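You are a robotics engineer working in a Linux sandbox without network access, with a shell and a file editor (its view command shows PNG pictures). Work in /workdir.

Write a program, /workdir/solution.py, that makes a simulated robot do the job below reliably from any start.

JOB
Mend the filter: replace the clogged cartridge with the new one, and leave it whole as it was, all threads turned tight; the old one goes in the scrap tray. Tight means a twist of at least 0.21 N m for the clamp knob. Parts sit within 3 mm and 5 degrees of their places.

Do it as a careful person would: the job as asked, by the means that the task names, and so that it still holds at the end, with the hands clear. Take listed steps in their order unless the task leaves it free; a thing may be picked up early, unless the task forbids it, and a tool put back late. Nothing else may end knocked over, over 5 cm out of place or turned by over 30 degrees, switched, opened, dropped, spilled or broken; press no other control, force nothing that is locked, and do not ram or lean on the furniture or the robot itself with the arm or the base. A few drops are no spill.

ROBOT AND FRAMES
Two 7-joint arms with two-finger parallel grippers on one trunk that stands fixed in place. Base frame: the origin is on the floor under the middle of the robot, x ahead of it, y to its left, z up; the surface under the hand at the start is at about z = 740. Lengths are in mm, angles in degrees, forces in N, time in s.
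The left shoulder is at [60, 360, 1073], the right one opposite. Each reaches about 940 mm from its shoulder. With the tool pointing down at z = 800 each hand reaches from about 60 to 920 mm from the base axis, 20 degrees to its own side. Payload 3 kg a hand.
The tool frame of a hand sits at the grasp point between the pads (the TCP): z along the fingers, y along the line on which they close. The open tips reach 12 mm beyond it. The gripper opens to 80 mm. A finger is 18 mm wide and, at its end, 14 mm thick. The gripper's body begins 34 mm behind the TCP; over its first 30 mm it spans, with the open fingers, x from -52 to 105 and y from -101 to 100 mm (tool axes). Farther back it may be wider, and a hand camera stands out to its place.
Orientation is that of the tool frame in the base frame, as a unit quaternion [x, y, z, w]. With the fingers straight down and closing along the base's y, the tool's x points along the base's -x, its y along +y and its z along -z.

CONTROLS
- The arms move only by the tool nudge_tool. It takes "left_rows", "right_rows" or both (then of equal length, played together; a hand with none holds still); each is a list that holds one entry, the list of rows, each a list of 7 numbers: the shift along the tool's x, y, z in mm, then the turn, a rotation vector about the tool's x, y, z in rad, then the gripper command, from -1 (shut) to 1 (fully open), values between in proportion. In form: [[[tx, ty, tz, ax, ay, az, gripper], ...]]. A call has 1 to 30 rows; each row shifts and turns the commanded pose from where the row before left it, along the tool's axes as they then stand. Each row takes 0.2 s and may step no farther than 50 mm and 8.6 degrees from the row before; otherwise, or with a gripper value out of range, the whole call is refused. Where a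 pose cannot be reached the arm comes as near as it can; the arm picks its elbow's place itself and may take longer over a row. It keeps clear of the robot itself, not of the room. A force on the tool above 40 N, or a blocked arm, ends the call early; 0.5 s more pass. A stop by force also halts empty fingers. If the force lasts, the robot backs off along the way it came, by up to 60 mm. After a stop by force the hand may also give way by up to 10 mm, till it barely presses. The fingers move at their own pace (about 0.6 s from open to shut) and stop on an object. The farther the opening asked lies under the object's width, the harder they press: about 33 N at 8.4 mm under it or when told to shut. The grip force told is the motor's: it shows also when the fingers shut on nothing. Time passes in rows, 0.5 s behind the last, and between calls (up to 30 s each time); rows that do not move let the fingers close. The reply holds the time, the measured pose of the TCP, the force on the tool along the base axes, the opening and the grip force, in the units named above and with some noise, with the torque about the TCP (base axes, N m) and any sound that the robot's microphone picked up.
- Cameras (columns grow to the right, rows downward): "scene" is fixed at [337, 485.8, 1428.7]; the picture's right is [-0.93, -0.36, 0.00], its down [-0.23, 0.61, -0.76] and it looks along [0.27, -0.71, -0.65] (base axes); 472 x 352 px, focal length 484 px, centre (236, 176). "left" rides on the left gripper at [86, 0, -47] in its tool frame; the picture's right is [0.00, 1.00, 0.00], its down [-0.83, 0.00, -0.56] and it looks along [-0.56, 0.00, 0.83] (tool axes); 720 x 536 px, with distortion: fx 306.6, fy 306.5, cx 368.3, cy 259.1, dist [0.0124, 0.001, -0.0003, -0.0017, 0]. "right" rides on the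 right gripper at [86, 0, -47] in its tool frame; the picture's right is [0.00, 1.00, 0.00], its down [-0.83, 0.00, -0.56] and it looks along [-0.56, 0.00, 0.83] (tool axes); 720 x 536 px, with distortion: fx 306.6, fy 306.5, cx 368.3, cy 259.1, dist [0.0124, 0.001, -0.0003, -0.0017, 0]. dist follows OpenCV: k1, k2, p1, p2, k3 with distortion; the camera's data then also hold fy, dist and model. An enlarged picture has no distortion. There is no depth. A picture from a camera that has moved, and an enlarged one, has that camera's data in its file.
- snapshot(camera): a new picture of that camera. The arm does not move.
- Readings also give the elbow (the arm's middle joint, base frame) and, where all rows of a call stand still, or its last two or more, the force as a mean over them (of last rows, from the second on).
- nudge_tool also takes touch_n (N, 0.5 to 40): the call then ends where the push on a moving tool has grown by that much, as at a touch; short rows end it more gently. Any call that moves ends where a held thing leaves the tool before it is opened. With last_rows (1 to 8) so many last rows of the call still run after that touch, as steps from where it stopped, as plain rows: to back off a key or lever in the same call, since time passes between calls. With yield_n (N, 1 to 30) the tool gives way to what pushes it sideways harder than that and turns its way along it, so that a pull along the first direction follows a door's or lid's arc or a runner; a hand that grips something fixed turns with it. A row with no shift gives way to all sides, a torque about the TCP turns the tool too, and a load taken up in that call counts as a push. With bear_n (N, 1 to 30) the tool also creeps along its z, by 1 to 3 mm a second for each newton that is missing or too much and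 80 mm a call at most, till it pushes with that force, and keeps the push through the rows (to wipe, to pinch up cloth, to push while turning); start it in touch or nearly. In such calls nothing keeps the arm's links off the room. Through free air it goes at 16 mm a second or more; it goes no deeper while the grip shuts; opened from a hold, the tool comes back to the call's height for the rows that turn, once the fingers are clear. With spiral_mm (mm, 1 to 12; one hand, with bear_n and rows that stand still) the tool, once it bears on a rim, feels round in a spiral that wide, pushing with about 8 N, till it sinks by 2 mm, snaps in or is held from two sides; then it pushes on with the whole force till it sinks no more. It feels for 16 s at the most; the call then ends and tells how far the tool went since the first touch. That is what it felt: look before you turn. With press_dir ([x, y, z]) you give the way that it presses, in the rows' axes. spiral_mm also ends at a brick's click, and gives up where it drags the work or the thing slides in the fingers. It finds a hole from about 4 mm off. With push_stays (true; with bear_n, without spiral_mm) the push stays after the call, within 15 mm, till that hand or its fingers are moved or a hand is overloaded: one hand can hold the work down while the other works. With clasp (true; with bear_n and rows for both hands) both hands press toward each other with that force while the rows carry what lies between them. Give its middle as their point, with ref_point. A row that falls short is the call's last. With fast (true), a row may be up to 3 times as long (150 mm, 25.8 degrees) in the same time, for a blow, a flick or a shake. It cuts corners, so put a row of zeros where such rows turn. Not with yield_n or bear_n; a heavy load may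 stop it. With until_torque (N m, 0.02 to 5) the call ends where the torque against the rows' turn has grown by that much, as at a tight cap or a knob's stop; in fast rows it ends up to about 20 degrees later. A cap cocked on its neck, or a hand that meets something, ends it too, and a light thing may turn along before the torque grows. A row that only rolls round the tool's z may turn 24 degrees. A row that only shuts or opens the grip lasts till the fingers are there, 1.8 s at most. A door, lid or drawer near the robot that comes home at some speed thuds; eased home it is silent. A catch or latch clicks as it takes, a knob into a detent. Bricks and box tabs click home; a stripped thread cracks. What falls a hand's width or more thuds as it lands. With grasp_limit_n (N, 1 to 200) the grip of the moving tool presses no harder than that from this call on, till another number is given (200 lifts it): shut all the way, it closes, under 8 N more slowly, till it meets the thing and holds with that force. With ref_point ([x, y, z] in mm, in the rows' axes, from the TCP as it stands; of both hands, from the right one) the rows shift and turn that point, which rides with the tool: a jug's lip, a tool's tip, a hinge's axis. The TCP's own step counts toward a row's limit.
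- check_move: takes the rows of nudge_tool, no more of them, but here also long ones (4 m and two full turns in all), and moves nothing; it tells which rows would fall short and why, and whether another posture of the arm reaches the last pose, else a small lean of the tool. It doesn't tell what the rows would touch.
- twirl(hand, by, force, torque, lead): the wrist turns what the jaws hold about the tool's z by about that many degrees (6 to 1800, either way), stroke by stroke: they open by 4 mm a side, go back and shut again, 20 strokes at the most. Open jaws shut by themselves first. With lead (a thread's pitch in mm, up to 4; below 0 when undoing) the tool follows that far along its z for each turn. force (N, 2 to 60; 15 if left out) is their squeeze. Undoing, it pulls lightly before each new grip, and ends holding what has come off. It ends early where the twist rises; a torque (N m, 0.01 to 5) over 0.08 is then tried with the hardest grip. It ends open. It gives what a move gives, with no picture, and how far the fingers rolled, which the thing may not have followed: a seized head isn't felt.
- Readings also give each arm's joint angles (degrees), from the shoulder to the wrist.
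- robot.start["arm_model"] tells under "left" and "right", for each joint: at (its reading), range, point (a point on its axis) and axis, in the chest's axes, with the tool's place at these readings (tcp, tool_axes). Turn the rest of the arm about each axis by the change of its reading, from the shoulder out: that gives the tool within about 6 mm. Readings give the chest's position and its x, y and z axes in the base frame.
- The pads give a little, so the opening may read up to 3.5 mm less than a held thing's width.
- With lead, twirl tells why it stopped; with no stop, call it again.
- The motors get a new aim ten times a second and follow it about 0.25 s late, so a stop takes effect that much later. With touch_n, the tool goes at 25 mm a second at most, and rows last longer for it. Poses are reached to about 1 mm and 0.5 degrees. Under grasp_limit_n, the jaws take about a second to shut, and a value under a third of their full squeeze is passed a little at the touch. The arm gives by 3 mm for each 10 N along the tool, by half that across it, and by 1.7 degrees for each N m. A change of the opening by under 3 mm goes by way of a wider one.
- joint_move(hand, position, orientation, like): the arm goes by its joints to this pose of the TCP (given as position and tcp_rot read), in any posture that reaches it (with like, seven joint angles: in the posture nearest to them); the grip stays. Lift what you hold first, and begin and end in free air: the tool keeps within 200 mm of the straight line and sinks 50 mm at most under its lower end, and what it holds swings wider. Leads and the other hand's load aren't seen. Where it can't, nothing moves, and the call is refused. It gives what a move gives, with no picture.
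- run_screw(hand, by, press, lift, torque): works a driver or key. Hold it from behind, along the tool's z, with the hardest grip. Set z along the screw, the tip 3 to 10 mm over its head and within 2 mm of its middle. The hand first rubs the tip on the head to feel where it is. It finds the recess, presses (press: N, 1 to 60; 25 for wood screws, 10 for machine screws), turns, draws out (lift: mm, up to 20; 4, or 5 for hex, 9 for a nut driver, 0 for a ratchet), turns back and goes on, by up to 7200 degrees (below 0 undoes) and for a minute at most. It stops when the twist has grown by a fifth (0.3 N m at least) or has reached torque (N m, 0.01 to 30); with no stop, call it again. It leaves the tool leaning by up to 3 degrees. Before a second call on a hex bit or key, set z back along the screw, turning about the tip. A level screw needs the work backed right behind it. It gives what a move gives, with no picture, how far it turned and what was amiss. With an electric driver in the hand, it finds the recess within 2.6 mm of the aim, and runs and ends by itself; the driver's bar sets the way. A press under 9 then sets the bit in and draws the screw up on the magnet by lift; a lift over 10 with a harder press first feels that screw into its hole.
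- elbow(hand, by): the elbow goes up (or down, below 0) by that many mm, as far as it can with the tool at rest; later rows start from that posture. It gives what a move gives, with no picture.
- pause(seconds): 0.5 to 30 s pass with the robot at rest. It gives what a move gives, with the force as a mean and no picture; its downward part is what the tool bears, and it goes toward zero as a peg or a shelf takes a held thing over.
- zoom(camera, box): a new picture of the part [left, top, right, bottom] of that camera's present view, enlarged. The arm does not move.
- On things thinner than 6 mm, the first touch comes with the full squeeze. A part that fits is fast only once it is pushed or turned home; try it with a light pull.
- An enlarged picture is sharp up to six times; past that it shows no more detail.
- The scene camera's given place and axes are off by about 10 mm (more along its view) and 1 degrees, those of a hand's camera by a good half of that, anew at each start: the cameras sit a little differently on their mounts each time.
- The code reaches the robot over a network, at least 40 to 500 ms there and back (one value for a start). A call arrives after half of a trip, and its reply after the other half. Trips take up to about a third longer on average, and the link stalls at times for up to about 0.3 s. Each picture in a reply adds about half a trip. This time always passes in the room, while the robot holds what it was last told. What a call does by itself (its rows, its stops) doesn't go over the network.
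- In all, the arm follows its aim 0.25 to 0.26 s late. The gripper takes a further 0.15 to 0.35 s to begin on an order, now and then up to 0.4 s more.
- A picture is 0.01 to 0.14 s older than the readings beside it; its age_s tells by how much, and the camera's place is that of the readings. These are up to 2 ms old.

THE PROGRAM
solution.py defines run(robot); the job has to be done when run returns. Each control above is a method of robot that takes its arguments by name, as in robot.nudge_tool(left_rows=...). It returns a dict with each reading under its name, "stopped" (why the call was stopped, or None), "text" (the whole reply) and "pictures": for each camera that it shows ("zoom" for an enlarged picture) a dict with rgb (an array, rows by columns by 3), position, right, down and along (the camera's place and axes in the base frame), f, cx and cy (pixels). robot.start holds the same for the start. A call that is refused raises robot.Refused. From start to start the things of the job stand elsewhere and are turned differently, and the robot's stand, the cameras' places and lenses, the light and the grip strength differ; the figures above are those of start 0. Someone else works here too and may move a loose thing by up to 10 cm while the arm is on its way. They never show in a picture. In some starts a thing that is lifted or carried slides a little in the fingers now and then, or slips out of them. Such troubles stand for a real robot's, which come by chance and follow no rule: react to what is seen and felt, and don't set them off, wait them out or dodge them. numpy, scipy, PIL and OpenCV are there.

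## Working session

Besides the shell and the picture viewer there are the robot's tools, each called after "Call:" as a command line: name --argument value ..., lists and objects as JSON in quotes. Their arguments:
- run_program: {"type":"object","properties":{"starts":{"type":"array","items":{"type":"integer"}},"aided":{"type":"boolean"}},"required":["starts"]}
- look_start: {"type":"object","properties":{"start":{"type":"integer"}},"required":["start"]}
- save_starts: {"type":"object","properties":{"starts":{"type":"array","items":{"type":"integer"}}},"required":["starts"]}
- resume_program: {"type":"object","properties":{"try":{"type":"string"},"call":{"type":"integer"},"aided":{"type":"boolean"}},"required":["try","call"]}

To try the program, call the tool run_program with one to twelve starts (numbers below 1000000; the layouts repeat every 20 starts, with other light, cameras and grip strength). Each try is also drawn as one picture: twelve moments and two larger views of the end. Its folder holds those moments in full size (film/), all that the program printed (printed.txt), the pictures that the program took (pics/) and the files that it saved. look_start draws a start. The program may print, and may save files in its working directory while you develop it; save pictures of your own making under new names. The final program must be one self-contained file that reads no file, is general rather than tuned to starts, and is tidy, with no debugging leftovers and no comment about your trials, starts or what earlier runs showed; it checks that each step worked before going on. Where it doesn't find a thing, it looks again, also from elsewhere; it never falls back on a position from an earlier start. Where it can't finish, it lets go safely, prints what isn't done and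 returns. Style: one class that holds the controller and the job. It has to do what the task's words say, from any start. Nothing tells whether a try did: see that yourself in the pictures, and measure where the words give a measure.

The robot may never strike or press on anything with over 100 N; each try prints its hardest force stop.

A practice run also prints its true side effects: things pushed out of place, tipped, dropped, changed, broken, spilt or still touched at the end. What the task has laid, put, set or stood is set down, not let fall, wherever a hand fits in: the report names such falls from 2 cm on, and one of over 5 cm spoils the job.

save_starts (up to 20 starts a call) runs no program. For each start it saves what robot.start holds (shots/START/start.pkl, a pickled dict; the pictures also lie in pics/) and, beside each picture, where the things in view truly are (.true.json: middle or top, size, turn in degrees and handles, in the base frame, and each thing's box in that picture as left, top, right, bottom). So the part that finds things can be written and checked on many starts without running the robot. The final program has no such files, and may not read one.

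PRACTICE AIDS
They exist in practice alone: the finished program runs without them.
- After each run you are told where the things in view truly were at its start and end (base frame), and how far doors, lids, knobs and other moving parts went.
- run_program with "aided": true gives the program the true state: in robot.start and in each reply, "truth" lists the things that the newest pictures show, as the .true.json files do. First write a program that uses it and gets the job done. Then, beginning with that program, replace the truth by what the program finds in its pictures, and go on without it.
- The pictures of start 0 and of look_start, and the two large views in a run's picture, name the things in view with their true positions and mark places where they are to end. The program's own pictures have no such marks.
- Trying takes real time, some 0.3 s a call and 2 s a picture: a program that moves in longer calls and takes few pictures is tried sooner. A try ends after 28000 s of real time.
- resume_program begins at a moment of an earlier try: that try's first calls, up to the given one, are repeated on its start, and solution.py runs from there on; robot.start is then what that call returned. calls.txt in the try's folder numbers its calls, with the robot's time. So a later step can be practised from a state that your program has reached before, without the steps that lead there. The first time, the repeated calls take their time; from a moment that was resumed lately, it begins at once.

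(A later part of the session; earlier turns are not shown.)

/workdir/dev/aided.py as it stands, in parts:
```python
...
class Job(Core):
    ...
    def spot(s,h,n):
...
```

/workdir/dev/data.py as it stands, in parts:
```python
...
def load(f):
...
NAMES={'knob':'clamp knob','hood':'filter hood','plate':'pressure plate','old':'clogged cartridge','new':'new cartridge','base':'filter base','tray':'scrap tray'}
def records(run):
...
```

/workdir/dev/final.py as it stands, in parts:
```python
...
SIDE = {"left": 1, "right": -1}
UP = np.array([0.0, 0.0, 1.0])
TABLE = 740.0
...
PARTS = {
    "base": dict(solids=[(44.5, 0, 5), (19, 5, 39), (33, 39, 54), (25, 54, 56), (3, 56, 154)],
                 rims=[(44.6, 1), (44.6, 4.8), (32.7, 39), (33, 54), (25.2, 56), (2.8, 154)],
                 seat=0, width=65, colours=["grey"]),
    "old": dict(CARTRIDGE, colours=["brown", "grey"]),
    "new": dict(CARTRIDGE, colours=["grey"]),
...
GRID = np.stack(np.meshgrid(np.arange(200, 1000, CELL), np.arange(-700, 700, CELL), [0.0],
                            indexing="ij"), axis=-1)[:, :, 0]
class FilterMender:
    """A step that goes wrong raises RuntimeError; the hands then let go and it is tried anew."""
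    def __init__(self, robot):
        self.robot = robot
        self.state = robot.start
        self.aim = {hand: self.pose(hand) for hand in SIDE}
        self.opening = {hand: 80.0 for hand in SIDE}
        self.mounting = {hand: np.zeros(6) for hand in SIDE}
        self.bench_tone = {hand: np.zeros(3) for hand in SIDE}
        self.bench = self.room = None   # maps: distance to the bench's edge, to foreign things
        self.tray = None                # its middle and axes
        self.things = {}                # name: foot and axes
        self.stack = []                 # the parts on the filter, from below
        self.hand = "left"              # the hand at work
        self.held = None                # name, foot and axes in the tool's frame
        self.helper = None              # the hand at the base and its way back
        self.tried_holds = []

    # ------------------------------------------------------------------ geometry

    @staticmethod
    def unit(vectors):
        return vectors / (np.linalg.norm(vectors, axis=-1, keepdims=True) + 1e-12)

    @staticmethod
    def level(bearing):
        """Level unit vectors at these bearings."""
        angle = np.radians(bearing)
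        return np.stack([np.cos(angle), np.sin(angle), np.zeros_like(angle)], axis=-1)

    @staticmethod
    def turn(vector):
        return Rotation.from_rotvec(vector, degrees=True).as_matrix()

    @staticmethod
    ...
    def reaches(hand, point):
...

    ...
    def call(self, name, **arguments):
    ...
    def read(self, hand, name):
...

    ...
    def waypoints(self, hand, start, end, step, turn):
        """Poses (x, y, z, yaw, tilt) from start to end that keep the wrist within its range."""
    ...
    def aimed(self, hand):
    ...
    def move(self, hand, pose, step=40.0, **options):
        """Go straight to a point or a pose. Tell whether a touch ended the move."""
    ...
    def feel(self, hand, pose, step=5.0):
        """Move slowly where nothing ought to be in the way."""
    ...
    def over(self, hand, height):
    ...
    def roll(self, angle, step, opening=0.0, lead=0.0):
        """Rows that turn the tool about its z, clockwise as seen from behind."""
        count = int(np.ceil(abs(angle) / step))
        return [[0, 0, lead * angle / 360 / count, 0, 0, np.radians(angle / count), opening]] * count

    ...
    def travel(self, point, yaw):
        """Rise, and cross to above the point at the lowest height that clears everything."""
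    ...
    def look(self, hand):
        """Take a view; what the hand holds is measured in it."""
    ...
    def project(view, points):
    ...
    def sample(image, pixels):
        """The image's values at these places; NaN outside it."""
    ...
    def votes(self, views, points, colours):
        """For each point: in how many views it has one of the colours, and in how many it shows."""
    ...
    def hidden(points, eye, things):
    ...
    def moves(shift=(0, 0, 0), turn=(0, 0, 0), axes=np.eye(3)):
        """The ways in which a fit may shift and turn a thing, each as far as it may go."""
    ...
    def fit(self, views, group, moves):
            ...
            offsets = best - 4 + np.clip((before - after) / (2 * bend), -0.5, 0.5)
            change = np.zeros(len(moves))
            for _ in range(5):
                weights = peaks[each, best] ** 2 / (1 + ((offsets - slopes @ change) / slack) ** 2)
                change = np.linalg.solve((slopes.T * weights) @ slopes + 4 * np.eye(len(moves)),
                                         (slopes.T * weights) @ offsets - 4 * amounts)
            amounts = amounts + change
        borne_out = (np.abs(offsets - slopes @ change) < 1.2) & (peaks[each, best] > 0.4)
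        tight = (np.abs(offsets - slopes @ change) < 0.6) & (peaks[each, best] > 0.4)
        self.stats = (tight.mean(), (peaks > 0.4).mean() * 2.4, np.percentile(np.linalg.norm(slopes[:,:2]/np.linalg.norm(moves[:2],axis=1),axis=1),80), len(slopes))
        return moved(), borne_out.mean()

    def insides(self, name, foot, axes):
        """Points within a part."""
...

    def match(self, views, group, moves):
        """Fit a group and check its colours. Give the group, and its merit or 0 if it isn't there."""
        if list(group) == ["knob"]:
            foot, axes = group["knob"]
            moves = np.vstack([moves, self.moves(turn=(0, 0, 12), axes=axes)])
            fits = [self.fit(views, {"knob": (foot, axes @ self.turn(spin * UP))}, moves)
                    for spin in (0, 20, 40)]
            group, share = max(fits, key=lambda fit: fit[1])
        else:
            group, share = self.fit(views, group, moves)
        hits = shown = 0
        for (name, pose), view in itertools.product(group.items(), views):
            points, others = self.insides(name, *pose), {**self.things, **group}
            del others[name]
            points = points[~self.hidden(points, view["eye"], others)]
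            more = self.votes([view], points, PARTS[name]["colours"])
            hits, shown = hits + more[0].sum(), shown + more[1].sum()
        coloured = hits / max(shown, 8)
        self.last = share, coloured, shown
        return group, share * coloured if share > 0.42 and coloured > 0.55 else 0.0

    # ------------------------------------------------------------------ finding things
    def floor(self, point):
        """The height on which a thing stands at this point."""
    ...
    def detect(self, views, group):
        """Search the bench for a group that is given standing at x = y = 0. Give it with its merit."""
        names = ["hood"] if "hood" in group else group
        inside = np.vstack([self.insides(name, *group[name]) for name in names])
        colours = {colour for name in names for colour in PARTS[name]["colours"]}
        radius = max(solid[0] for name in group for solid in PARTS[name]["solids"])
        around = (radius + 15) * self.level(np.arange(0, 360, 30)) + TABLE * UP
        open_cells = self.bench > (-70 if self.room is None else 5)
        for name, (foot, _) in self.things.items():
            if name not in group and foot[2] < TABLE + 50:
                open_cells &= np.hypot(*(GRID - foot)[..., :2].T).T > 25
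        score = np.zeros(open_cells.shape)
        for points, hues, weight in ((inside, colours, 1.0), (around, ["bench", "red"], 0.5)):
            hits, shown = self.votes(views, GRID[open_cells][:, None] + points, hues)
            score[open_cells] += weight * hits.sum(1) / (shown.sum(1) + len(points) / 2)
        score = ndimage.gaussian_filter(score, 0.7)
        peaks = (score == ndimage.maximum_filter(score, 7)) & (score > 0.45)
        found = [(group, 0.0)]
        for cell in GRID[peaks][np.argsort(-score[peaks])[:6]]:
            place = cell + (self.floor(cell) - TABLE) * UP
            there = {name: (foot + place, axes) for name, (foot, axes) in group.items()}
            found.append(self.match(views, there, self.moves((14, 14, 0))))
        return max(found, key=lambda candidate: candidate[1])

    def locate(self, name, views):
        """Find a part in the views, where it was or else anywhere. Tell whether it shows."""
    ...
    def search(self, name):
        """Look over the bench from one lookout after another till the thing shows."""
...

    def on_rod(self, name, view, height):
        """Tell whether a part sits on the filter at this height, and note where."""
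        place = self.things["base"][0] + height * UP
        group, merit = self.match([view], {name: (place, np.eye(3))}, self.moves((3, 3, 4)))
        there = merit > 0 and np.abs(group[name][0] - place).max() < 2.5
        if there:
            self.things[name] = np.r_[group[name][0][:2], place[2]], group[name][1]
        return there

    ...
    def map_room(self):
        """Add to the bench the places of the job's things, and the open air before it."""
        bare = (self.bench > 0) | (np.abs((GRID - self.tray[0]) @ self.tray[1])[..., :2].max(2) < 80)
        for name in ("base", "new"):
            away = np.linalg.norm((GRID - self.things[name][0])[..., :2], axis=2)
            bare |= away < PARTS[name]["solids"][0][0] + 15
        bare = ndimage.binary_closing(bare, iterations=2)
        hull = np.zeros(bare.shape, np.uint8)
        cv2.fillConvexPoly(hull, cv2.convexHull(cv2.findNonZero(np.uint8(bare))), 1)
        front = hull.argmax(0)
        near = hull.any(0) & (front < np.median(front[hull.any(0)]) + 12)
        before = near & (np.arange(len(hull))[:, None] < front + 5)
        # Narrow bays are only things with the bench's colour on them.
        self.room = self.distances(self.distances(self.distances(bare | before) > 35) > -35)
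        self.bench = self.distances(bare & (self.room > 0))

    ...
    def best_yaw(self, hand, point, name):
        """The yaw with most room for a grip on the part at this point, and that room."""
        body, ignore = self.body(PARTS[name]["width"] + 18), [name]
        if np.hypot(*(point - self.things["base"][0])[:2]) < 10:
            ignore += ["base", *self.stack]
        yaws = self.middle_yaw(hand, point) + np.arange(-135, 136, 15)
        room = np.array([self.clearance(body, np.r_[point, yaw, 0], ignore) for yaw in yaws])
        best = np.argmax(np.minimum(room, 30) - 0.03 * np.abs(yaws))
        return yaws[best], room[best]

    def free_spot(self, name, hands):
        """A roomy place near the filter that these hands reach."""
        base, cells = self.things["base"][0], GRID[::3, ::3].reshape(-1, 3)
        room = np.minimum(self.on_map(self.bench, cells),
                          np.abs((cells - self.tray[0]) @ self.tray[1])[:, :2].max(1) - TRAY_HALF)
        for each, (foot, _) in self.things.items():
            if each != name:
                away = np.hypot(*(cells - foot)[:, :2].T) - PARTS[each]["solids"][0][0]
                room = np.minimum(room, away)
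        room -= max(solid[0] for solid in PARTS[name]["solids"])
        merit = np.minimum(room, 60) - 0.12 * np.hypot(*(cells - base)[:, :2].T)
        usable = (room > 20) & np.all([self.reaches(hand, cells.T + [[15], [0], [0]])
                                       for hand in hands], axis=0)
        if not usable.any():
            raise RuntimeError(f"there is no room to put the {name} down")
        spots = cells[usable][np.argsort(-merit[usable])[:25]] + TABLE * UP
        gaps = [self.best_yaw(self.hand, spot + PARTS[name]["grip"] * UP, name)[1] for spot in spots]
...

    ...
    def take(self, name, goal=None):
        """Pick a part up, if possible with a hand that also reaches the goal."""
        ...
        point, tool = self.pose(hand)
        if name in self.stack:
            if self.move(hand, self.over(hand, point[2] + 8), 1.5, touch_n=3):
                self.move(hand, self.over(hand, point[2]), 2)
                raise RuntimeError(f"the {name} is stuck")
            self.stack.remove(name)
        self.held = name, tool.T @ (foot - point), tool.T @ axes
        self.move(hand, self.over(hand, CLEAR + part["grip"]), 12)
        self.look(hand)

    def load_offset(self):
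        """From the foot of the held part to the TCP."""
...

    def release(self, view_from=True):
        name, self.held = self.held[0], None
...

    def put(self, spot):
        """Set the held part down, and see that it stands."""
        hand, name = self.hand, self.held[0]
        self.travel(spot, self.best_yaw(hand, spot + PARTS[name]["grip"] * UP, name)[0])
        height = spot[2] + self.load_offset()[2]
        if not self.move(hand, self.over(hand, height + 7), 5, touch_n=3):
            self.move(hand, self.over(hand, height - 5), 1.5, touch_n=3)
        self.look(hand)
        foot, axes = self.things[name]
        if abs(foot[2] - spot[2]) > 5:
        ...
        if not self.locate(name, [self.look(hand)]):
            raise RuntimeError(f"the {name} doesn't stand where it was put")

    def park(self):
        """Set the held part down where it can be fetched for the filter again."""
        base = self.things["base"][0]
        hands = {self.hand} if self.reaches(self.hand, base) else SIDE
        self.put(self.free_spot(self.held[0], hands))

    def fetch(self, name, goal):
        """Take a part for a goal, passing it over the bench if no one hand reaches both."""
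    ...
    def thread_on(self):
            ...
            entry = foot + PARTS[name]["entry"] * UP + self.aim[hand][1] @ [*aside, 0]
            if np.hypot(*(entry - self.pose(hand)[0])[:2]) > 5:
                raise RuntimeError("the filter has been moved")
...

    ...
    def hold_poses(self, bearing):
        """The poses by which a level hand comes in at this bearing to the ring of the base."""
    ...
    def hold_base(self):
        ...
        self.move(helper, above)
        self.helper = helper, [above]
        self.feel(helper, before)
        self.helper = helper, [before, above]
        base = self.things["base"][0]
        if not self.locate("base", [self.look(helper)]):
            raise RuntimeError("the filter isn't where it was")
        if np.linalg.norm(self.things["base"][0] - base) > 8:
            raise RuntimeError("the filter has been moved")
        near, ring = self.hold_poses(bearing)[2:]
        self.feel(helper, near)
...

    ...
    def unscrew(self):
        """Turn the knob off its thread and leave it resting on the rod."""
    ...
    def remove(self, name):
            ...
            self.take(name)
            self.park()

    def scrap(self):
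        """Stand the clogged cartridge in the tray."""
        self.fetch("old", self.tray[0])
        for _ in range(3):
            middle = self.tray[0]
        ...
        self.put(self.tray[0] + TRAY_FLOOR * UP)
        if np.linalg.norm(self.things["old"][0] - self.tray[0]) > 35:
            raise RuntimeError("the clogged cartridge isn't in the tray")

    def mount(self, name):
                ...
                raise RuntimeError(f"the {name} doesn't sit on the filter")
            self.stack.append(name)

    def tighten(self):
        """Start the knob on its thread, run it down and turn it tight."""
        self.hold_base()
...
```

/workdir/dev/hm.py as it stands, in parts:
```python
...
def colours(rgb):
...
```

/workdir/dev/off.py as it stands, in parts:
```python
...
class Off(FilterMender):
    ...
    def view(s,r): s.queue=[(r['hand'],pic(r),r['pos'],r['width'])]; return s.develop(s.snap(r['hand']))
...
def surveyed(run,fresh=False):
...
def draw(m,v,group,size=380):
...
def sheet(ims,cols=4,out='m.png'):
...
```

```bash
cd /workdir/dev && python3 - <<'E'
from off import *
I=np.eye(3); ims=[]
for run,ks in(('016_start14',(11,32,36,37)),('016_start17',(11,32,36,33))):
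    m=surveyed(run); T={}
    for r in records(run):
        for n in PARTS:
            t=r['T'].get(NAMES[n])
            if t: T[n]=(np.array([*t['centre'][:2],t['foot_top_z'][0]]),I)
        if r['n'] in ks:
            for n in r['stack']: T[n]=(T['base'][0]+PARTS[n]['seat']*UP,I)
            m.things=T; v=m.view(r); ims.append(draw(m,v,{'base':T['base']},480))
sheet(ims)
E
```

```text
(no output)
```

View /workdir/dev/m.png

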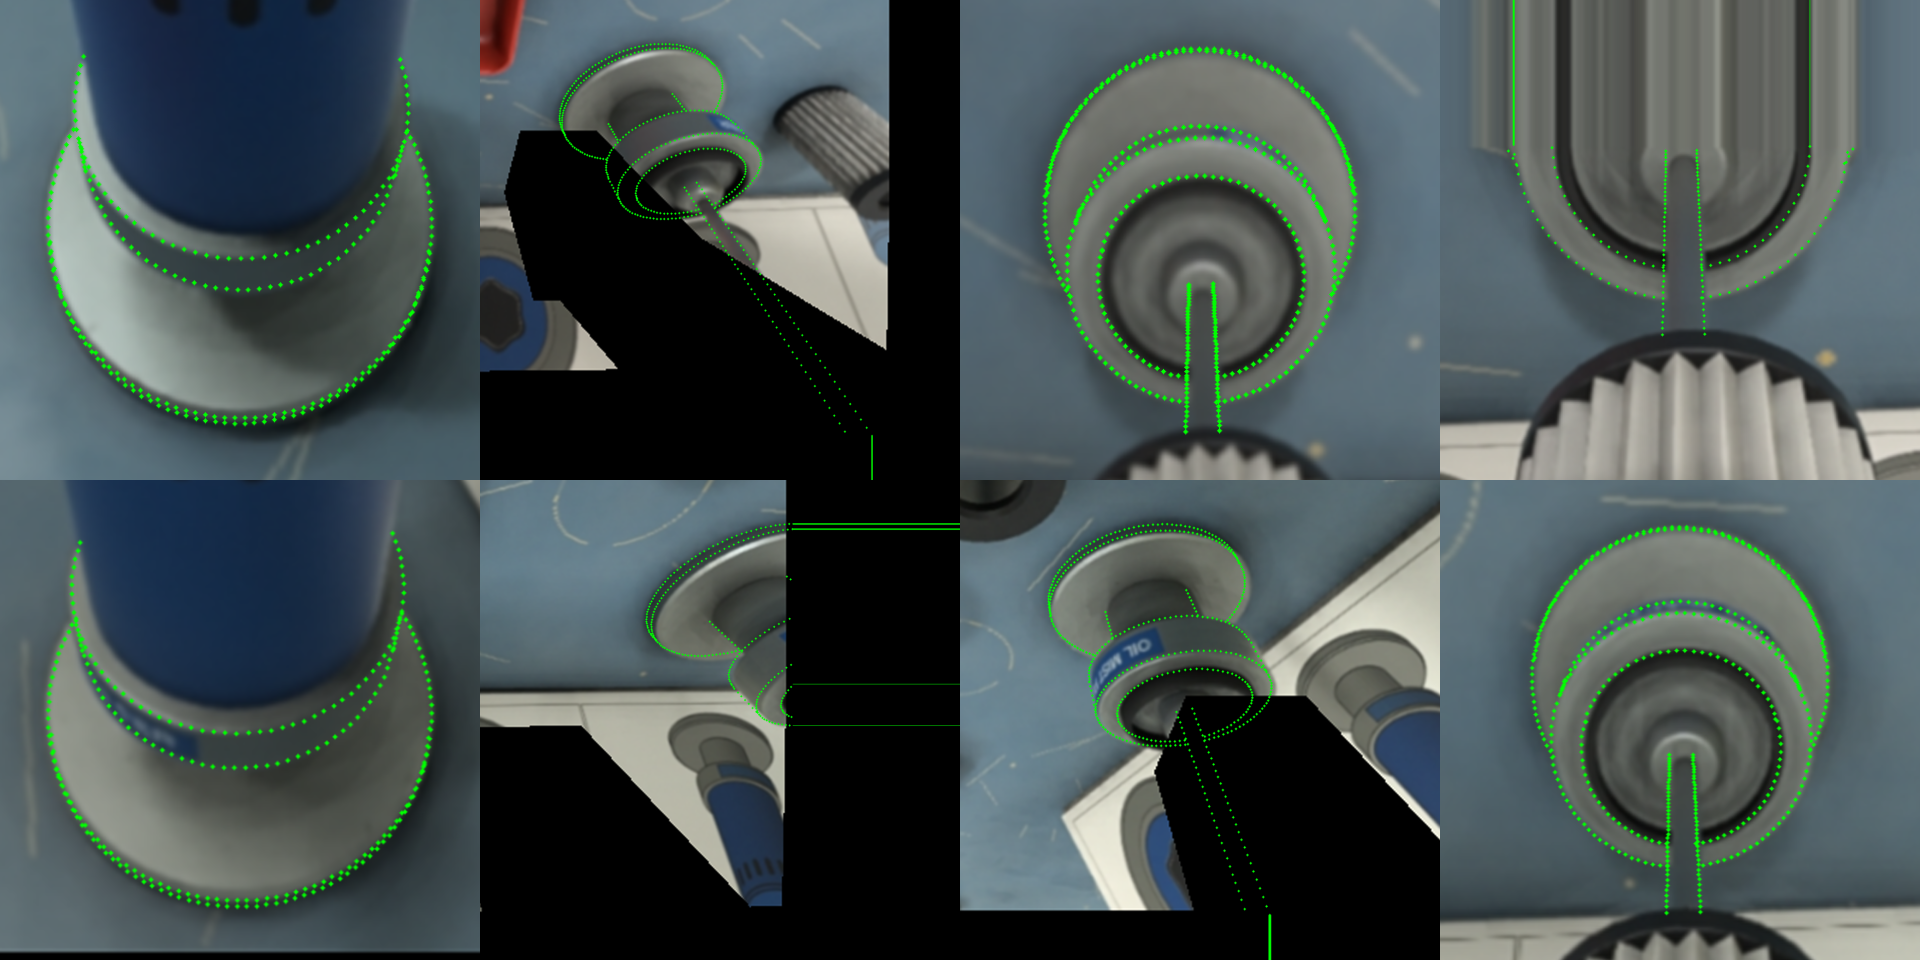

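```bash
cd /workdir/dev && cat > off5.py <<'E'
from off import *
I=np.eye(3)
name=sys.argv[1]; R=np.arange(*eval(sys.argv[2])); Z=np.arange(*eval(sys.argv[3]))
acc=np.zeros((len(Z),len(R))); cnt=acc.copy()
for run in ['015_start12','015_start13','016_start14','016_start17','016_start18']:
    m=surveyed(run); T={}
    for r in records(run):
        for n in PARTS:
            t=r['T'].get(NAMES[n])
            if t: T[n]=(np.array([*t['centre'][:2],t['foot_top_z'][0]]),I)
        if 'fy' not in r['pic'] or NAMES[name] not in r['T'] or r['T'][NAMES[name]]['tilt']>1 or r['stack'] or (run[-2:]=='18' and r['hand']=='left'): continue
        v=m.view(r); m.things=T; foot=T[name][0]
        d=(v['eye']-foot); b0=np.degrees(np.arctan2(d[1],d[0])); B=b0+np.arange(-90,91,6.)
        P=foot+R[None,:,None,None]*m.level(B)+Z[:,None,None,None]*UP
        uv=m.project(v,P); t=m.unit(m.project(v,P+0.1*m.level(B+90))-uv); nn=t[...,::-1]*[1,-1]
        a,b=m.sample(v['rgb'],uv+0.6*nn),m.sample(v['rgb'],uv-0.6*nn)
        c=np.linalg.norm(a-b,axis=-1)/((a+b).mean(-1)/2+10); ok=np.isfinite(c); c=np.nan_to_num(c); c=c/(c+0.15)
        ob=np.degrees(np.arctan2(np.hypot(*d[:2]),d[2]-40)); w=1+ob/10
        acc+=w*c.sum(-1); cnt+=w*ok.sum(-1)
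S=acc/np.maximum(cnt,1)
pk=(S==ndimage.maximum_filter(S,5))&(S>0.3)
for i,j in zip(*np.nonzero(pk)): print(R[j].round(2),Z[i].round(2),S[i,j].round(2))
im=cv2.applyColorMap(np.uint8(np.clip(S[::-1]*400,0,255)),cv2.COLORMAP_JET); cv2.imwrite('m.png',cv2.resize(im,None,fx=4,fy=4))
E
python3 off5.py base "(0,50,0.25)" "(-4,75,0.5)"
```

```text
1.75 -4.0 0.33
2.25 -1.5 0.32
9.5 0.0 0.37
44.25 0.0 0.49
14.25 2.5 0.39
44.5 6.5 0.6
19.75 9.0 0.47
0.0 16.5 0.32
2.0 17.0 0.32
3.25 18.0 0.32
20.25 18.0 0.32
0.25 20.0 0.37
20.0 20.0 0.32
3.25 21.5 0.35
0.25 23.0 0.39
5.75 23.0 0.36
1.0 23.5 0.38
9.25 25.5 0.38
0.0 26.0 0.41
10.5 26.0 0.39
5.75 26.5 0.34
2.0 27.0 0.4
11.25 27.0 0.39
3.0 28.0 0.39
0.0 28.5 0.43
14.0 28.5 0.39
10.75 29.0 0.37
3.25 30.0 0.41
7.25 30.0 0.35
16.75 30.0 0.38
20.25 30.0 0.38
17.5 30.5 0.38
9.0 31.5 0.35
14.5 31.5 0.38
11.0 32.0 0.36
20.5 32.0 0.38
23.75 32.5 0.37
4.25 33.5 0.43
13.5 33.5 0.36
15.0 34.5 0.38
25.0 34.5 0.37
2.25 35.0 0.4
15.75 35.0 0.37
26.0 35.0 0.37
26.75 35.5 0.37
0.75 36.5 0.42
18.75 36.5 0.36
1.5 37.0 0.43
20.5 37.5 0.37
0.0 38.0 0.43
24.25 39.5 0.33
6.75 40.0 0.47
32.5 40.0 0.47
25.75 40.5 0.33
7.5 42.0 0.47
26.5 42.0 0.33
1.25 43.0 0.49
10.0 43.5 0.47
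10.75 44.0 0.47
29.0 44.0 0.32
5.0 44.5 0.45
31.75 45.0 0.36
32.5 45.5 0.36
0.25 46.0 0.43
8.25 46.0 0.49
33.5 46.0 0.36
2.75 47.0 0.44
19.75 47.5 0.5
1.5 49.0 0.39
14.75 49.0 0.5
16.5 50.0 0.5
28.25 51.0 0.36
7.5 51.5 0.42
2.75 52.5 0.36
32.75 54.0 0.5
10.25 55.0 0.46
24.5 55.0 0.73
32.75 59.5 0.38
34.0 59.5 0.38
21.5 60.0 0.59
5.0 60.5 0.4
7.25 61.5 0.44
1.25 62.0 0.43
24.5 62.0 0.56
10.25 63.0 0.4
11.25 63.5 0.4
8.25 64.5 0.48
29.5 64.5 0.38
2.5 67.0 0.55
37.25 67.0 0.32
9.0 67.5 0.46
12.5 70.0 0.38
13.5 70.5 0.38
10.25 71.5 0.39
15.75 71.5 0.36
33.5 73.5 0.31
28.75 74.0 0.34
3.5 74.5 0.34
5.25 74.5 0.33
18.75 74.5 0.33
```

```bash
cd /workdir/dev && ls ../runs/016_start14 | head -20; ls ../runs/016_start14/pics | wc -l; ls ../runs/016_start14/pics | tail -5; head -5 ../runs/016_start14/calls.txt | cut -c1-200; grep -n "def look" -A14 aided.py; df -h /workdir | tail -1; du -sh ../runs
```

```text
calls.txt
film
film.png
log.txt
pics
printed.txt
solution.py
v001.pkl
v001.png
v002.pkl
v002.png
v003.pkl
v003.png
v004.pkl
v004.png
v005.pkl
v005.png
v006.pkl
v006.png
v007.pkl
150
343_right.png
346_right.json
346_right.png
374_right.json
374_right.png
1 1.6 s nudge_tool
2 3.4 s nudge_tool
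3 5.8 s nudge_tool
4 5.8 s snapshot
5 8.7 s nudge_tool
17:    def look(s,h,tag,zoom=None):
18-        r=s.call('zoom',camera=h,box=zoom) if zoom else s.call('snapshot',camera=h)
19-        s.n+=1; s.seen=[t['name'] for t in r['truth']]
20-        rec=dict(tag=tag,hand=h,pic=list(r['pictures'].values())[0],truth=r['truth'],pos=s.pose(h),width=s.state[h+'_width'],stack=list(s.stack),held=s.held)
21-        import pickle; p=dict(rec['pic']); cv2.imwrite(f'v{s.n:03d}.png',np.array(p.pop('rgb'))[...,::-1]); rec['pic']=p; pickle.dump(rec,open(f'v{s.n:03d}.pkl','wb'))
22-        log('  LOOK',s.n,tag,[(t['name'][:9],t.get('centre'),t.get('tilt')) for t in r['truth'] if t['name'] in [q['name'] for q in PARTS.values()][:6]])
23-    def reach(s,h,p): return np.hypot(p[0]-60,p[1]-SIDE[h]*360)
24-    def outline(s,width):
25-        P=[(x,y*(width/2+o),z) for x in(-9,9) for y in(-1,1) for o,z in((14,12),(22,-10),(40,-34))]
26-        P+=[(x,y,z) for y in np.linspace(-101,101,11) for x,z in((-22,-34),(0,-34),(22,-34),(32,-64),(-32,-64))]
27-        P+=[(-53,y,z) for y in(-45,-15,15,45) for z in(-51,-89)]
28-        P+=[(x,y,z) for y in(-14,14) for x,z in((92,-54),(109,-75),(73,-68),(50,-85))]
29-        P+=[(r*np.cos(a),r*np.sin(a),z) for r,z in((45,-112),(48,-150),(50,-190),(50,-230)) for a in np.arange(8)*np.pi/4]
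30-        return np.array(P,float)
31-    def obstacles(s,skip):
/dev/vda        252G  2.1G   80G   3% /
592M	../runs
```

```bash
cd /workdir/dev && cp final.py final_v0.py && python3 - <<'E'
s=open('final.py').read()
def rep(a,b,n=1):
    global s
    assert s.count(a)>=1,a
    if n==1: assert s.count(a)==1,(a,s.count(a))
    s=s.replace(a,b)
rep('''    "base": dict(solids=[(44.5, 0, 5), (19, 5, 39), (33, 39, 54), (25, 54, 56), (3, 56, 154)],
                 rims=[(44.6, 1), (44.6, 4.8), (32.7, 39), (33, 54), (25.2, 56), (2.8, 154)],
''','''    "base": dict(solids=[(44.4, 0, 6.5), (19.5, 6.5, 40), (32.8, 40, 54), (24.5, 54, 62),
                         (3, 62, 154)],
                 rims=[(44.3, 0), (44.5, 6.5), (32.6, 40), (32.8, 54), (24.6, 55), (24.5, 62),
                       (2.8, 154)],
''')
rep('''        tight = (np.abs(offsets - slopes @ change) < 0.6) & (peaks[each, best] > 0.4)
        self.stats = (tight.mean(), (peaks > 0.4).mean() * 2.4, np.percentile(np.linalg.norm(slopes[:,:2]/np.linalg.norm(moves[:2],axis=1),axis=1),80), len(slopes))
''','')
rep('''    def match(self, views, group, moves):
        """Fit a group and check its colours. Give the group, and its merit or 0 if it isn't there."""
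''','''    def match(self, views, group, moves, strict=False):
        """Fit a group and check its colours. Give the group, and its merit or 0 if it isn't there."""
''')
rep('''        hits = shown = 0
        for (name, pose), view in itertools.product(group.items(), views):
            points, others = self.insides(name, *pose), {**self.things, **group}
            del others[name]
            points = points[~self.hidden(points, view["eye"], others)]
            more = self.votes([view], points, PARTS[name]["colours"])
            hits, shown = hits + more[0].sum(), shown + more[1].sum()
        coloured = hits / max(shown, 8)
        self.last = share, coloured, shown
        return group, share * coloured if share > 0.42 and coloured > 0.55 else 0.0
''','''        coloured = self.coloured(views, group, strict)
        outlined = 0.42 if not strict else 0.55 if "base" in group else 0.7
        there = share > outlined and coloured > (0.75 if strict else 0.55)
        return group, share * coloured * there

    def coloured(self, views, group, whole):
        """The share of a group that has its colours; of what shows, or of most of the whole."""
        hits = shown = probes = 0
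        for (name, pose), view in itertools.product(group.items(), views):
            points, others = self.insides(name, *pose), {**self.things, **group}
            del others[name]
            points = points[~self.hidden(points, view["eye"], others)]
            more = self.votes([view], points, PARTS[name]["colours"])
            hits, shown, probes = hits + more[0].sum(), shown + more[1].sum(), probes + len(points)
        return hits / max(shown, 8, 0.75 * whole * probes / len(views))
''')
rep('''self.match(views, there, self.moves((14, 14, 0))))''','''self.match(views, there, self.moves((14, 14, 0)), strict=True))''')
rep('''count = int(np.ceil(abs(angle) / step))''','''count = int(abs(angle) / step) + 1''')
rep('''    def release(self, view_from=True):''','''    def release(self):''')
open('final.py','w').write(s)
E
cat > off2.py <<'E'
from off import *
from collections import defaultdict
D=[];S=defaultdict(list); I=np.eye(3)
for run in sys.argv[1:]:
    m=surveyed(run); T={}
    for r in records(run):
        for n in PARTS:
            t=r['T'].get(NAMES[n])
            if t: T[n]=(np.array([*t['centre'][:2],t['foot_top_z'][0]]),I)
        if 'fy' not in r['pic'] or r['n']%2 or any(t.get('tilt',0)>3 for t in r['T'].values() if t['name'] in NAMES.values()): continue
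        v=m.view(r); m.stack=list(r['stack']); m.held=None
        for n in m.stack:
            if n!='knob': T[n]=(T['base'][0]+PARTS[n]['seat']*UP,I)
        for n in PARTS:
            if n not in T: continue
            m.things=dict(T); ontable=T[n][0][2]<746
            names=['base',*m.stack] if n=='base' else [n]
            if ontable:
                P=m.insides(n,*T[n]); vis=(np.isfinite(m.sample(v['rgb'],m.project(v,P))[:,0])&~m.hidden(P,v['eye'],{k:T[k] for k in T if k not in names})).mean()
                g,a=m.match([v],{k:(T[k][0]+[4,-5,0],I) for k in names},m.moves((10,10,0))); ea=np.linalg.norm(g[n][0]-T[n][0])
                g,f=m.match([v],{k:(T[k][0]+[-22,20,0],I) for k in names},m.moves((10,10,0))); ef=np.linalg.norm(g[n][0]-T[n][0])
                if f and ef>4: print('NEARFALSE',run,r['n'],n,round(f,2),round(ef))
            g,b=m.detect([v],{k:(T[k][0]-T[n][0]+740*UP,I) for k in names}); eb=np.linalg.norm(g[n][0]-T[n][0])
            if ontable and vis>0.9:
                S[n].append((a,ea,b,eb))
                if not a or ea>3 or not b or eb>3: print('MISS',run,r['n'],r['tag'],n,round(a,2),round(ea,1),round(b,2),round(eb,1))
            elif b and eb>5: print('FALSE',run,r['n'],r['tag'],n,round(b,2),g[n][0],T[n][0])
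for n,e in S.items(): e=np.array(e); print(n,len(e),'merit',np.percentile(e[:,0],[5,25,50]).round(2).tolist(),'err',np.percentile(e[:,1],[50,90]))
E
(python3 off2.py 016_start14 016_start17 > /tmp/a.txt 2>&1 &  python3 off2.py 015_start12 016_start18 > /tmp/b.txt 2>&1; wait); cat /tmp/a.txt /tmp/b.txt
```

```text
MISS 016_start14 20 held hood base 0.78 0.4 0.0 622.5
MISS 016_start14 22 left hood base 0.52 1.3 0.0 622.5
MISS 016_start14 42 held plate base 0.57 0.9 0.0 622.5
MISS 016_start14 48 find plate hood 0.49 2.0 0.0 565.8
MISS 016_start14 52 find plate hood 0.56 1.2 0.0 565.8
MISS 016_start14 64 lost base 0.0 3.3 0.0 622.4
MISS 016_start14 64 lost knob 0.43 0.2 0.0 510.5
MISS 016_start14 66 lost base 0.0 1.4 0.0 622.4
MISS 016_start14 66 lost knob 0.46 0.4 0.0 510.5
MISS 016_start14 68 lost base 0.0 3.2 0.0 622.4
MISS 016_start14 68 lost knob 0.46 0.5 0.0 510.5
NEARFALSE 016_start17 10 new 0.37 35
MISS 016_start17 14 knob off base 0.51 0.3 0.0 655.0
MISS 016_start17 20 held hood base 0.81 0.7 0.0 655.0
MISS 016_start17 22 left hood base 0.63 0.7 0.0 655.0
MISS 016_start17 58 held hood knob 0.55 1.8 0.0 674.5
MISS 016_start17 64 lost base 0.42 0.6 0.0 654.0
MISS 016_start17 64 lost knob 0.0 5.2 0.0 674.5
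MISS 016_start17 66 lost base 0.41 0.6 0.0 654.0
MISS 016_start17 66 lost knob 0.0 6.8 0.0 674.5
MISS 016_start17 68 lost base 0.43 0.9 0.0 654.0
MISS 016_start17 68 lost knob 0.0 7.8 0.0 674.5
base 43 merit [0.04, 0.56, 0.73] err [0.9 1.6]
new 20 merit [0.83, 0.86, 0.89] err [0.9 1.6]
hood 8 merit [0.52, 0.69, 0.84] err [1.2 1.5]
knob 29 merit [0.0, 0.68, 0.81] err [1.7 2.7]
plate 11 merit [0.79, 0.91, 0.92] err [0.6 1.1]
old 8 merit [0.82, 0.87, 0.9] err [0.9 1.8]
MISS 015_start12 20 held hood base 0.85 1.3 0.0 541.9
MISS 015_start12 32 left old base 0.58 1.5 0.0 541.9
MISS 015_start12 32 left old new 0.89 1.6 0.0 652.1
FALSE 016_start18 6 survey old 0.73 [ 707.5 -624.9  740. ] [616. -93. 795.]
MISS 016_start18 12 knob on new 0.0 0.5 0.0 717.1
MISS 016_start18 20 held hood base 0.77 0.5 0.0 623.0
MISS 016_start18 36 over old base 0.54 0.8 0.0 622.0
MISS 016_start18 46 near plate plate 0.63 1.1 0.0 499.1
MISS 016_start18 68 find knob base 0.51 1.5 0.0 620.9
MISS 016_start18 70 held knob base 0.62 0.7 0.0 621.8
base 43 merit [0.54, 0.71, 0.79] err [0.9 1.5]
new 19 merit [0.76, 0.88, 0.9] err [0.8 1.1]
knob 23 merit [0.73, 0.76, 0.79] err [0.8 1.2]
hood 18 merit [0.87, 0.9, 0.92] err [1.2 1.5]
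plate 15 merit [0.82, 0.93, 0.94] err [0.8 1.2]
old 10 merit [0.83, 0.86, 0.89] err [0.3 0.9]
```

```bash
cd /workdir && cp solution.py dev/old_aided_solution.py && cat dev/final.py > solution.py && cat >> solution.py <<'E'

def run(robot):
    m=FilterMender(robot)
    m.things["base"]=(np.array([600,100,740.]),np.eye(3))
    for hand,bearing in (("left",-85),("right",110),("right",175)):
        poses=[m.aimed(hand)]
        for pose in m.hold_poses(bearing):
            poses+=list(m.waypoints(hand,poses[-1],pose,100,15))
        rows=[[*map(float,row[:6]),1.0] for row in m.rows(hand,poses[1:])]
        r=m.call("check_move",**{hand+"_rows":[rows]})
        print(hand,bearing,len(rows),{k:v for k,v in r.items() if not k.startswith(('left_','right_','chest','truth'))})
    try: robot.nudge_tool(left_rows=[[[100,0,0,0,0,0,1]]])
    except robot.Refused as e: print('refused',repr(e))
E
```

```text
(no output)
```

Call:
run_program --starts '[0]' --aided true

```text
start 0: the program ran to its end; ended at 2 s after 4 calls; force stops 0; side effects: none; picture: runs/017_start0/film.png
truly, at the start (base frame, mm): filter base middle [636.0, -99.0, 817.0], turned -97.0 degrees; new cartridge middle [590.0, 101.0, 770.0], turned 17.0 degrees; filter hood middle [636.0, -99.0, 839.0], turned -97.0 degrees; clamp knob middle [636.0, -99.0, 897.0], turned -97.0 degrees; scrap top [565.0, -255.0, 744.0], turned -90.0 degrees; dropping funnel middle [552.0, -500.0, 846.0], turned -90.0 degrees; scrap tray middle [565.0, -255.0, 754.0], turned -90.0 degrees; yellow thermometer middle [630.0, -500.0, 861.0], turned -90.0 degrees; bulb condenser middle [716.0, -500.0, 850.0], turned -90.0 degrees; glassware holder middle [630.0, -500.0, 782.0], turned -90.0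 degrees; leaflet middle [840.0, -16.0, 873.0], turned -88.0 degrees
truly, at the end (base frame, mm): filter base middle [636.0, -99.0, 817.0], turned -97.0 degrees; new cartridge middle [590.0, 101.0, 770.0], turned 17.0 degrees; filter hood middle [636.0, -99.0, 839.0], turned -97.0 degrees; clamp knob middle [636.0, -99.0, 897.0], turned -97.0 degrees; scrap top [565.0, -255.0, 744.0], turned -90.0 degrees; dropping funnel middle [552.0, -500.0, 846.0], turned -90.0 degrees; scrap tray middle [565.0, -255.0, 754.0], turned -90.0 degrees; yellow thermometer middle [630.0, -500.0, 861.0], turned -90.0 degrees; bulb condenser middle [716.0, -500.0, 850.0], turned -90.0 degrees; glassware holder middle [630.0, -500.0, 782.0], turned -90.0 degrees; leaflet middle [840.0, -16.0, 873.0], turned -88.0 degrees
left -85 14 {'stopped': None, 'text': 'every row is in reach', 'every row is in reach': '', 'pictures': {}}
right 110 13 {'stopped': None, 'text': 'every row is in reach', 'every row is in reach': '', 'pictures': {}}
right 175 11 {'stopped': None, 'text': 'right hand would fall short: row 4, 5, 6, 7, 8, 9, 10, 11 (row 4: the arm is stretched; short by 26.0 mm and 5.0 degrees; no clear posture reaches the last pose from here)', 'right hand would fall short': 'row 4, 5, 6, 7, 8, 9, 10, 11 (row 4: the arm is stretched; short by 26.0 mm and 5.0 degrees; no clear posture reaches the last pose from here)', 'pictures': {}}
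refused Refused('row 1 steps farther than a row can; nothing moved')
```

```bash
cd /workdir/dev && python3 - <<'E'
s=open('final.py').read()
def rep(a,b,n=1):
    global s
    assert s.count(a)==n,(a,s.count(a))
    s=s.replace(a,b)
rep('''        self.helper = None              # the hand at the base and its way back
''','''        self.astray = None              # the part that was last moved, till it is seen in place
        self.helper = None              # the hand at the base and its way back
''')
rep('''        open_cells = self.bench > (-70 if self.room is None else 5)
''','''        if self.room is None:
            open_cells = self.bench > -70
        else:
            last_seen = self.things[next(iter(group))][0]
            open_cells = (self.bench > 5) & (self.apart(GRID, last_seen) < 300)
''')
rep('''                open_cells &= np.hypot(*(GRID - foot)[..., :2].T).T > 25
''','''                open_cells &= self.apart(GRID, foot) > 25
''')
rep('''    @staticmethod
    def level(bearing):''','''    @staticmethod
    def apart(points, point):
        """Distances as seen from above."""
        return np.linalg.norm(points[..., :2] - point[:2], axis=-1)

    @staticmethod
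    def level(bearing):''')
rep('''            away = np.linalg.norm((GRID - self.things[name][0])[..., :2], axis=2)
            bare |= away < PARTS[name]["solids"][0][0] + 15
''','''            bare |= self.apart(GRID, self.things[name][0]) < PARTS[name]["solids"][0][0] + 15
''')
rep('''        if np.hypot(*(point - self.things["base"][0])[:2]) < 10:
''','''        if self.apart(point, self.things["base"][0]) < 20:
''')
rep('''                away = np.hypot(*(cells - foot)[:, :2].T) - PARTS[each]["solids"][0][0]
                room = np.minimum(room, away)
''','''                room = np.minimum(room, self.apart(cells, foot) - PARTS[each]["solids"][0][0])
''')
rep('''0.12 * np.hypot(*(cells - base)[:, :2].T)''','''0.12 * self.apart(cells, base)''')
rep('''            if np.hypot(*(entry - self.pose(hand)[0])[:2]) > 5:''','''            if self.apart(entry, self.pose(hand)[0]) > 5:''')
rep('''        self.held = name, tool.T @ (foot - point), tool.T @ axes
''','''        self.astray, self.held = name, (name, tool.T @ (foot - point), tool.T @ axes)
''')
rep('''    def put(self, spot):
        """Set the held part down, and see that it stands."""
        hand, name = self.hand, self.held[0]
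        self.travel(spot, self.best_yaw(hand, spot + PARTS[name]["grip"] * UP, name)[0])
        height = spot[2] + self.load_offset()[2]
        if not self.move(hand, self.over(hand, height + 7), 5, touch_n=3):
            self.move(hand, self.over(hand, height - 5), 1.5, touch_n=3)
        self.look(hand)
''','''    def lower(self, spot):
        """Carry the held part to a spot, and down till it touches."""
        hand, name = self.hand, self.held[0]
        self.travel(spot, self.best_yaw(hand, spot + PARTS[name]["grip"] * UP, name)[0])
        height = spot[2] + self.load_offset()[2]
        if not self.move(hand, self.over(hand, height + 7), 5, touch_n=3):
            self.move(hand, self.over(hand, height - 5), 1.5, touch_n=3)

    def put(self, spot):
        """Set the held part down, and see that it stands."""
        hand, name = self.hand, self.held[0]
        self.lower(spot)
        self.look(hand)
''')
rep('''            raise RuntimeError(f"the {name} doesn't stand where it was put")
''','''            raise RuntimeError(f"the {name} doesn't stand where it was put")
        self.astray = None
''')
rep('''    def park(self):
        """Set the held part down where it can be fetched for the filter again."""
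        base = self.things["base"][0]
        hands = {self.hand} if self.reaches(self.hand, base) else SIDE
        self.put(self.free_spot(self.held[0], hands))
''','''    def parking(self):
        """A spot for the held part, from which it can be fetched for the filter again."""
        alone = self.reaches(self.hand, self.things["base"][0])
        return self.free_spot(self.held[0], [self.hand] if alone else SIDE)
''')
rep('''        if name in self.stack:
            self.take(name)
            self.park()
''','''        if name in self.stack:
            if name == "knob":
                self.unscrew()
            self.take(name)
            self.put(self.parking())
''')
rep('''        self.fetch("old", self.tray[0])
        for _ in range(3):''','''        if self.floor(self.things["old"][0]) > TABLE:
            return
        self.fetch("old", self.tray[0])
        for _ in range(3):''')
rep('''                self.park()
                self.search("tray")''','''                self.put(self.parking())
                self.search("tray")''')
rep('''        if np.linalg.norm(self.things["old"][0] - self.tray[0]) > 35:
''','''        if self.floor(self.things["old"][0]) == TABLE:
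''')
rep('''            self.stack.append(name)

    def tighten''','''            self.stack.append(name)
            self.astray = None

    def tighten''')
rep('''        self.helper = helper, [above]
        self.feel(helper, before)
        self.helper = helper, [before, above]
        base = self.things["base"][0]
        if not self.locate("base", [self.look(helper)]):
            raise RuntimeError("the filter isn't where it was")
        if np.linalg.norm(self.things["base"][0] - base) > 8:
            raise RuntimeError("the filter has been moved")
''','''        self.helper = helper, [above]
        self.feel(helper, before)
        self.helper = helper, [before, above]
        if not self.stays("base", helper, 8):
            raise RuntimeError("the filter has been moved")
''')
rep('''    def on_rod(self, name, view, height):''','''    def stays(self, name, hand, tolerance):
        """Look for a part. Tell whether it stands where it stood."""
        foot = self.things[name][0]
        if not self.locate(name, [self.look(hand)]):
            self.astray = self.astray or name
            raise RuntimeError(f"the {name} isn't where it was")
        return self.apart(self.things[name][0], foot) < tolerance

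    def on_rod(self, name, view, height):''')
open('final.py','w').write(s)
E
```

```text
(no output)
```

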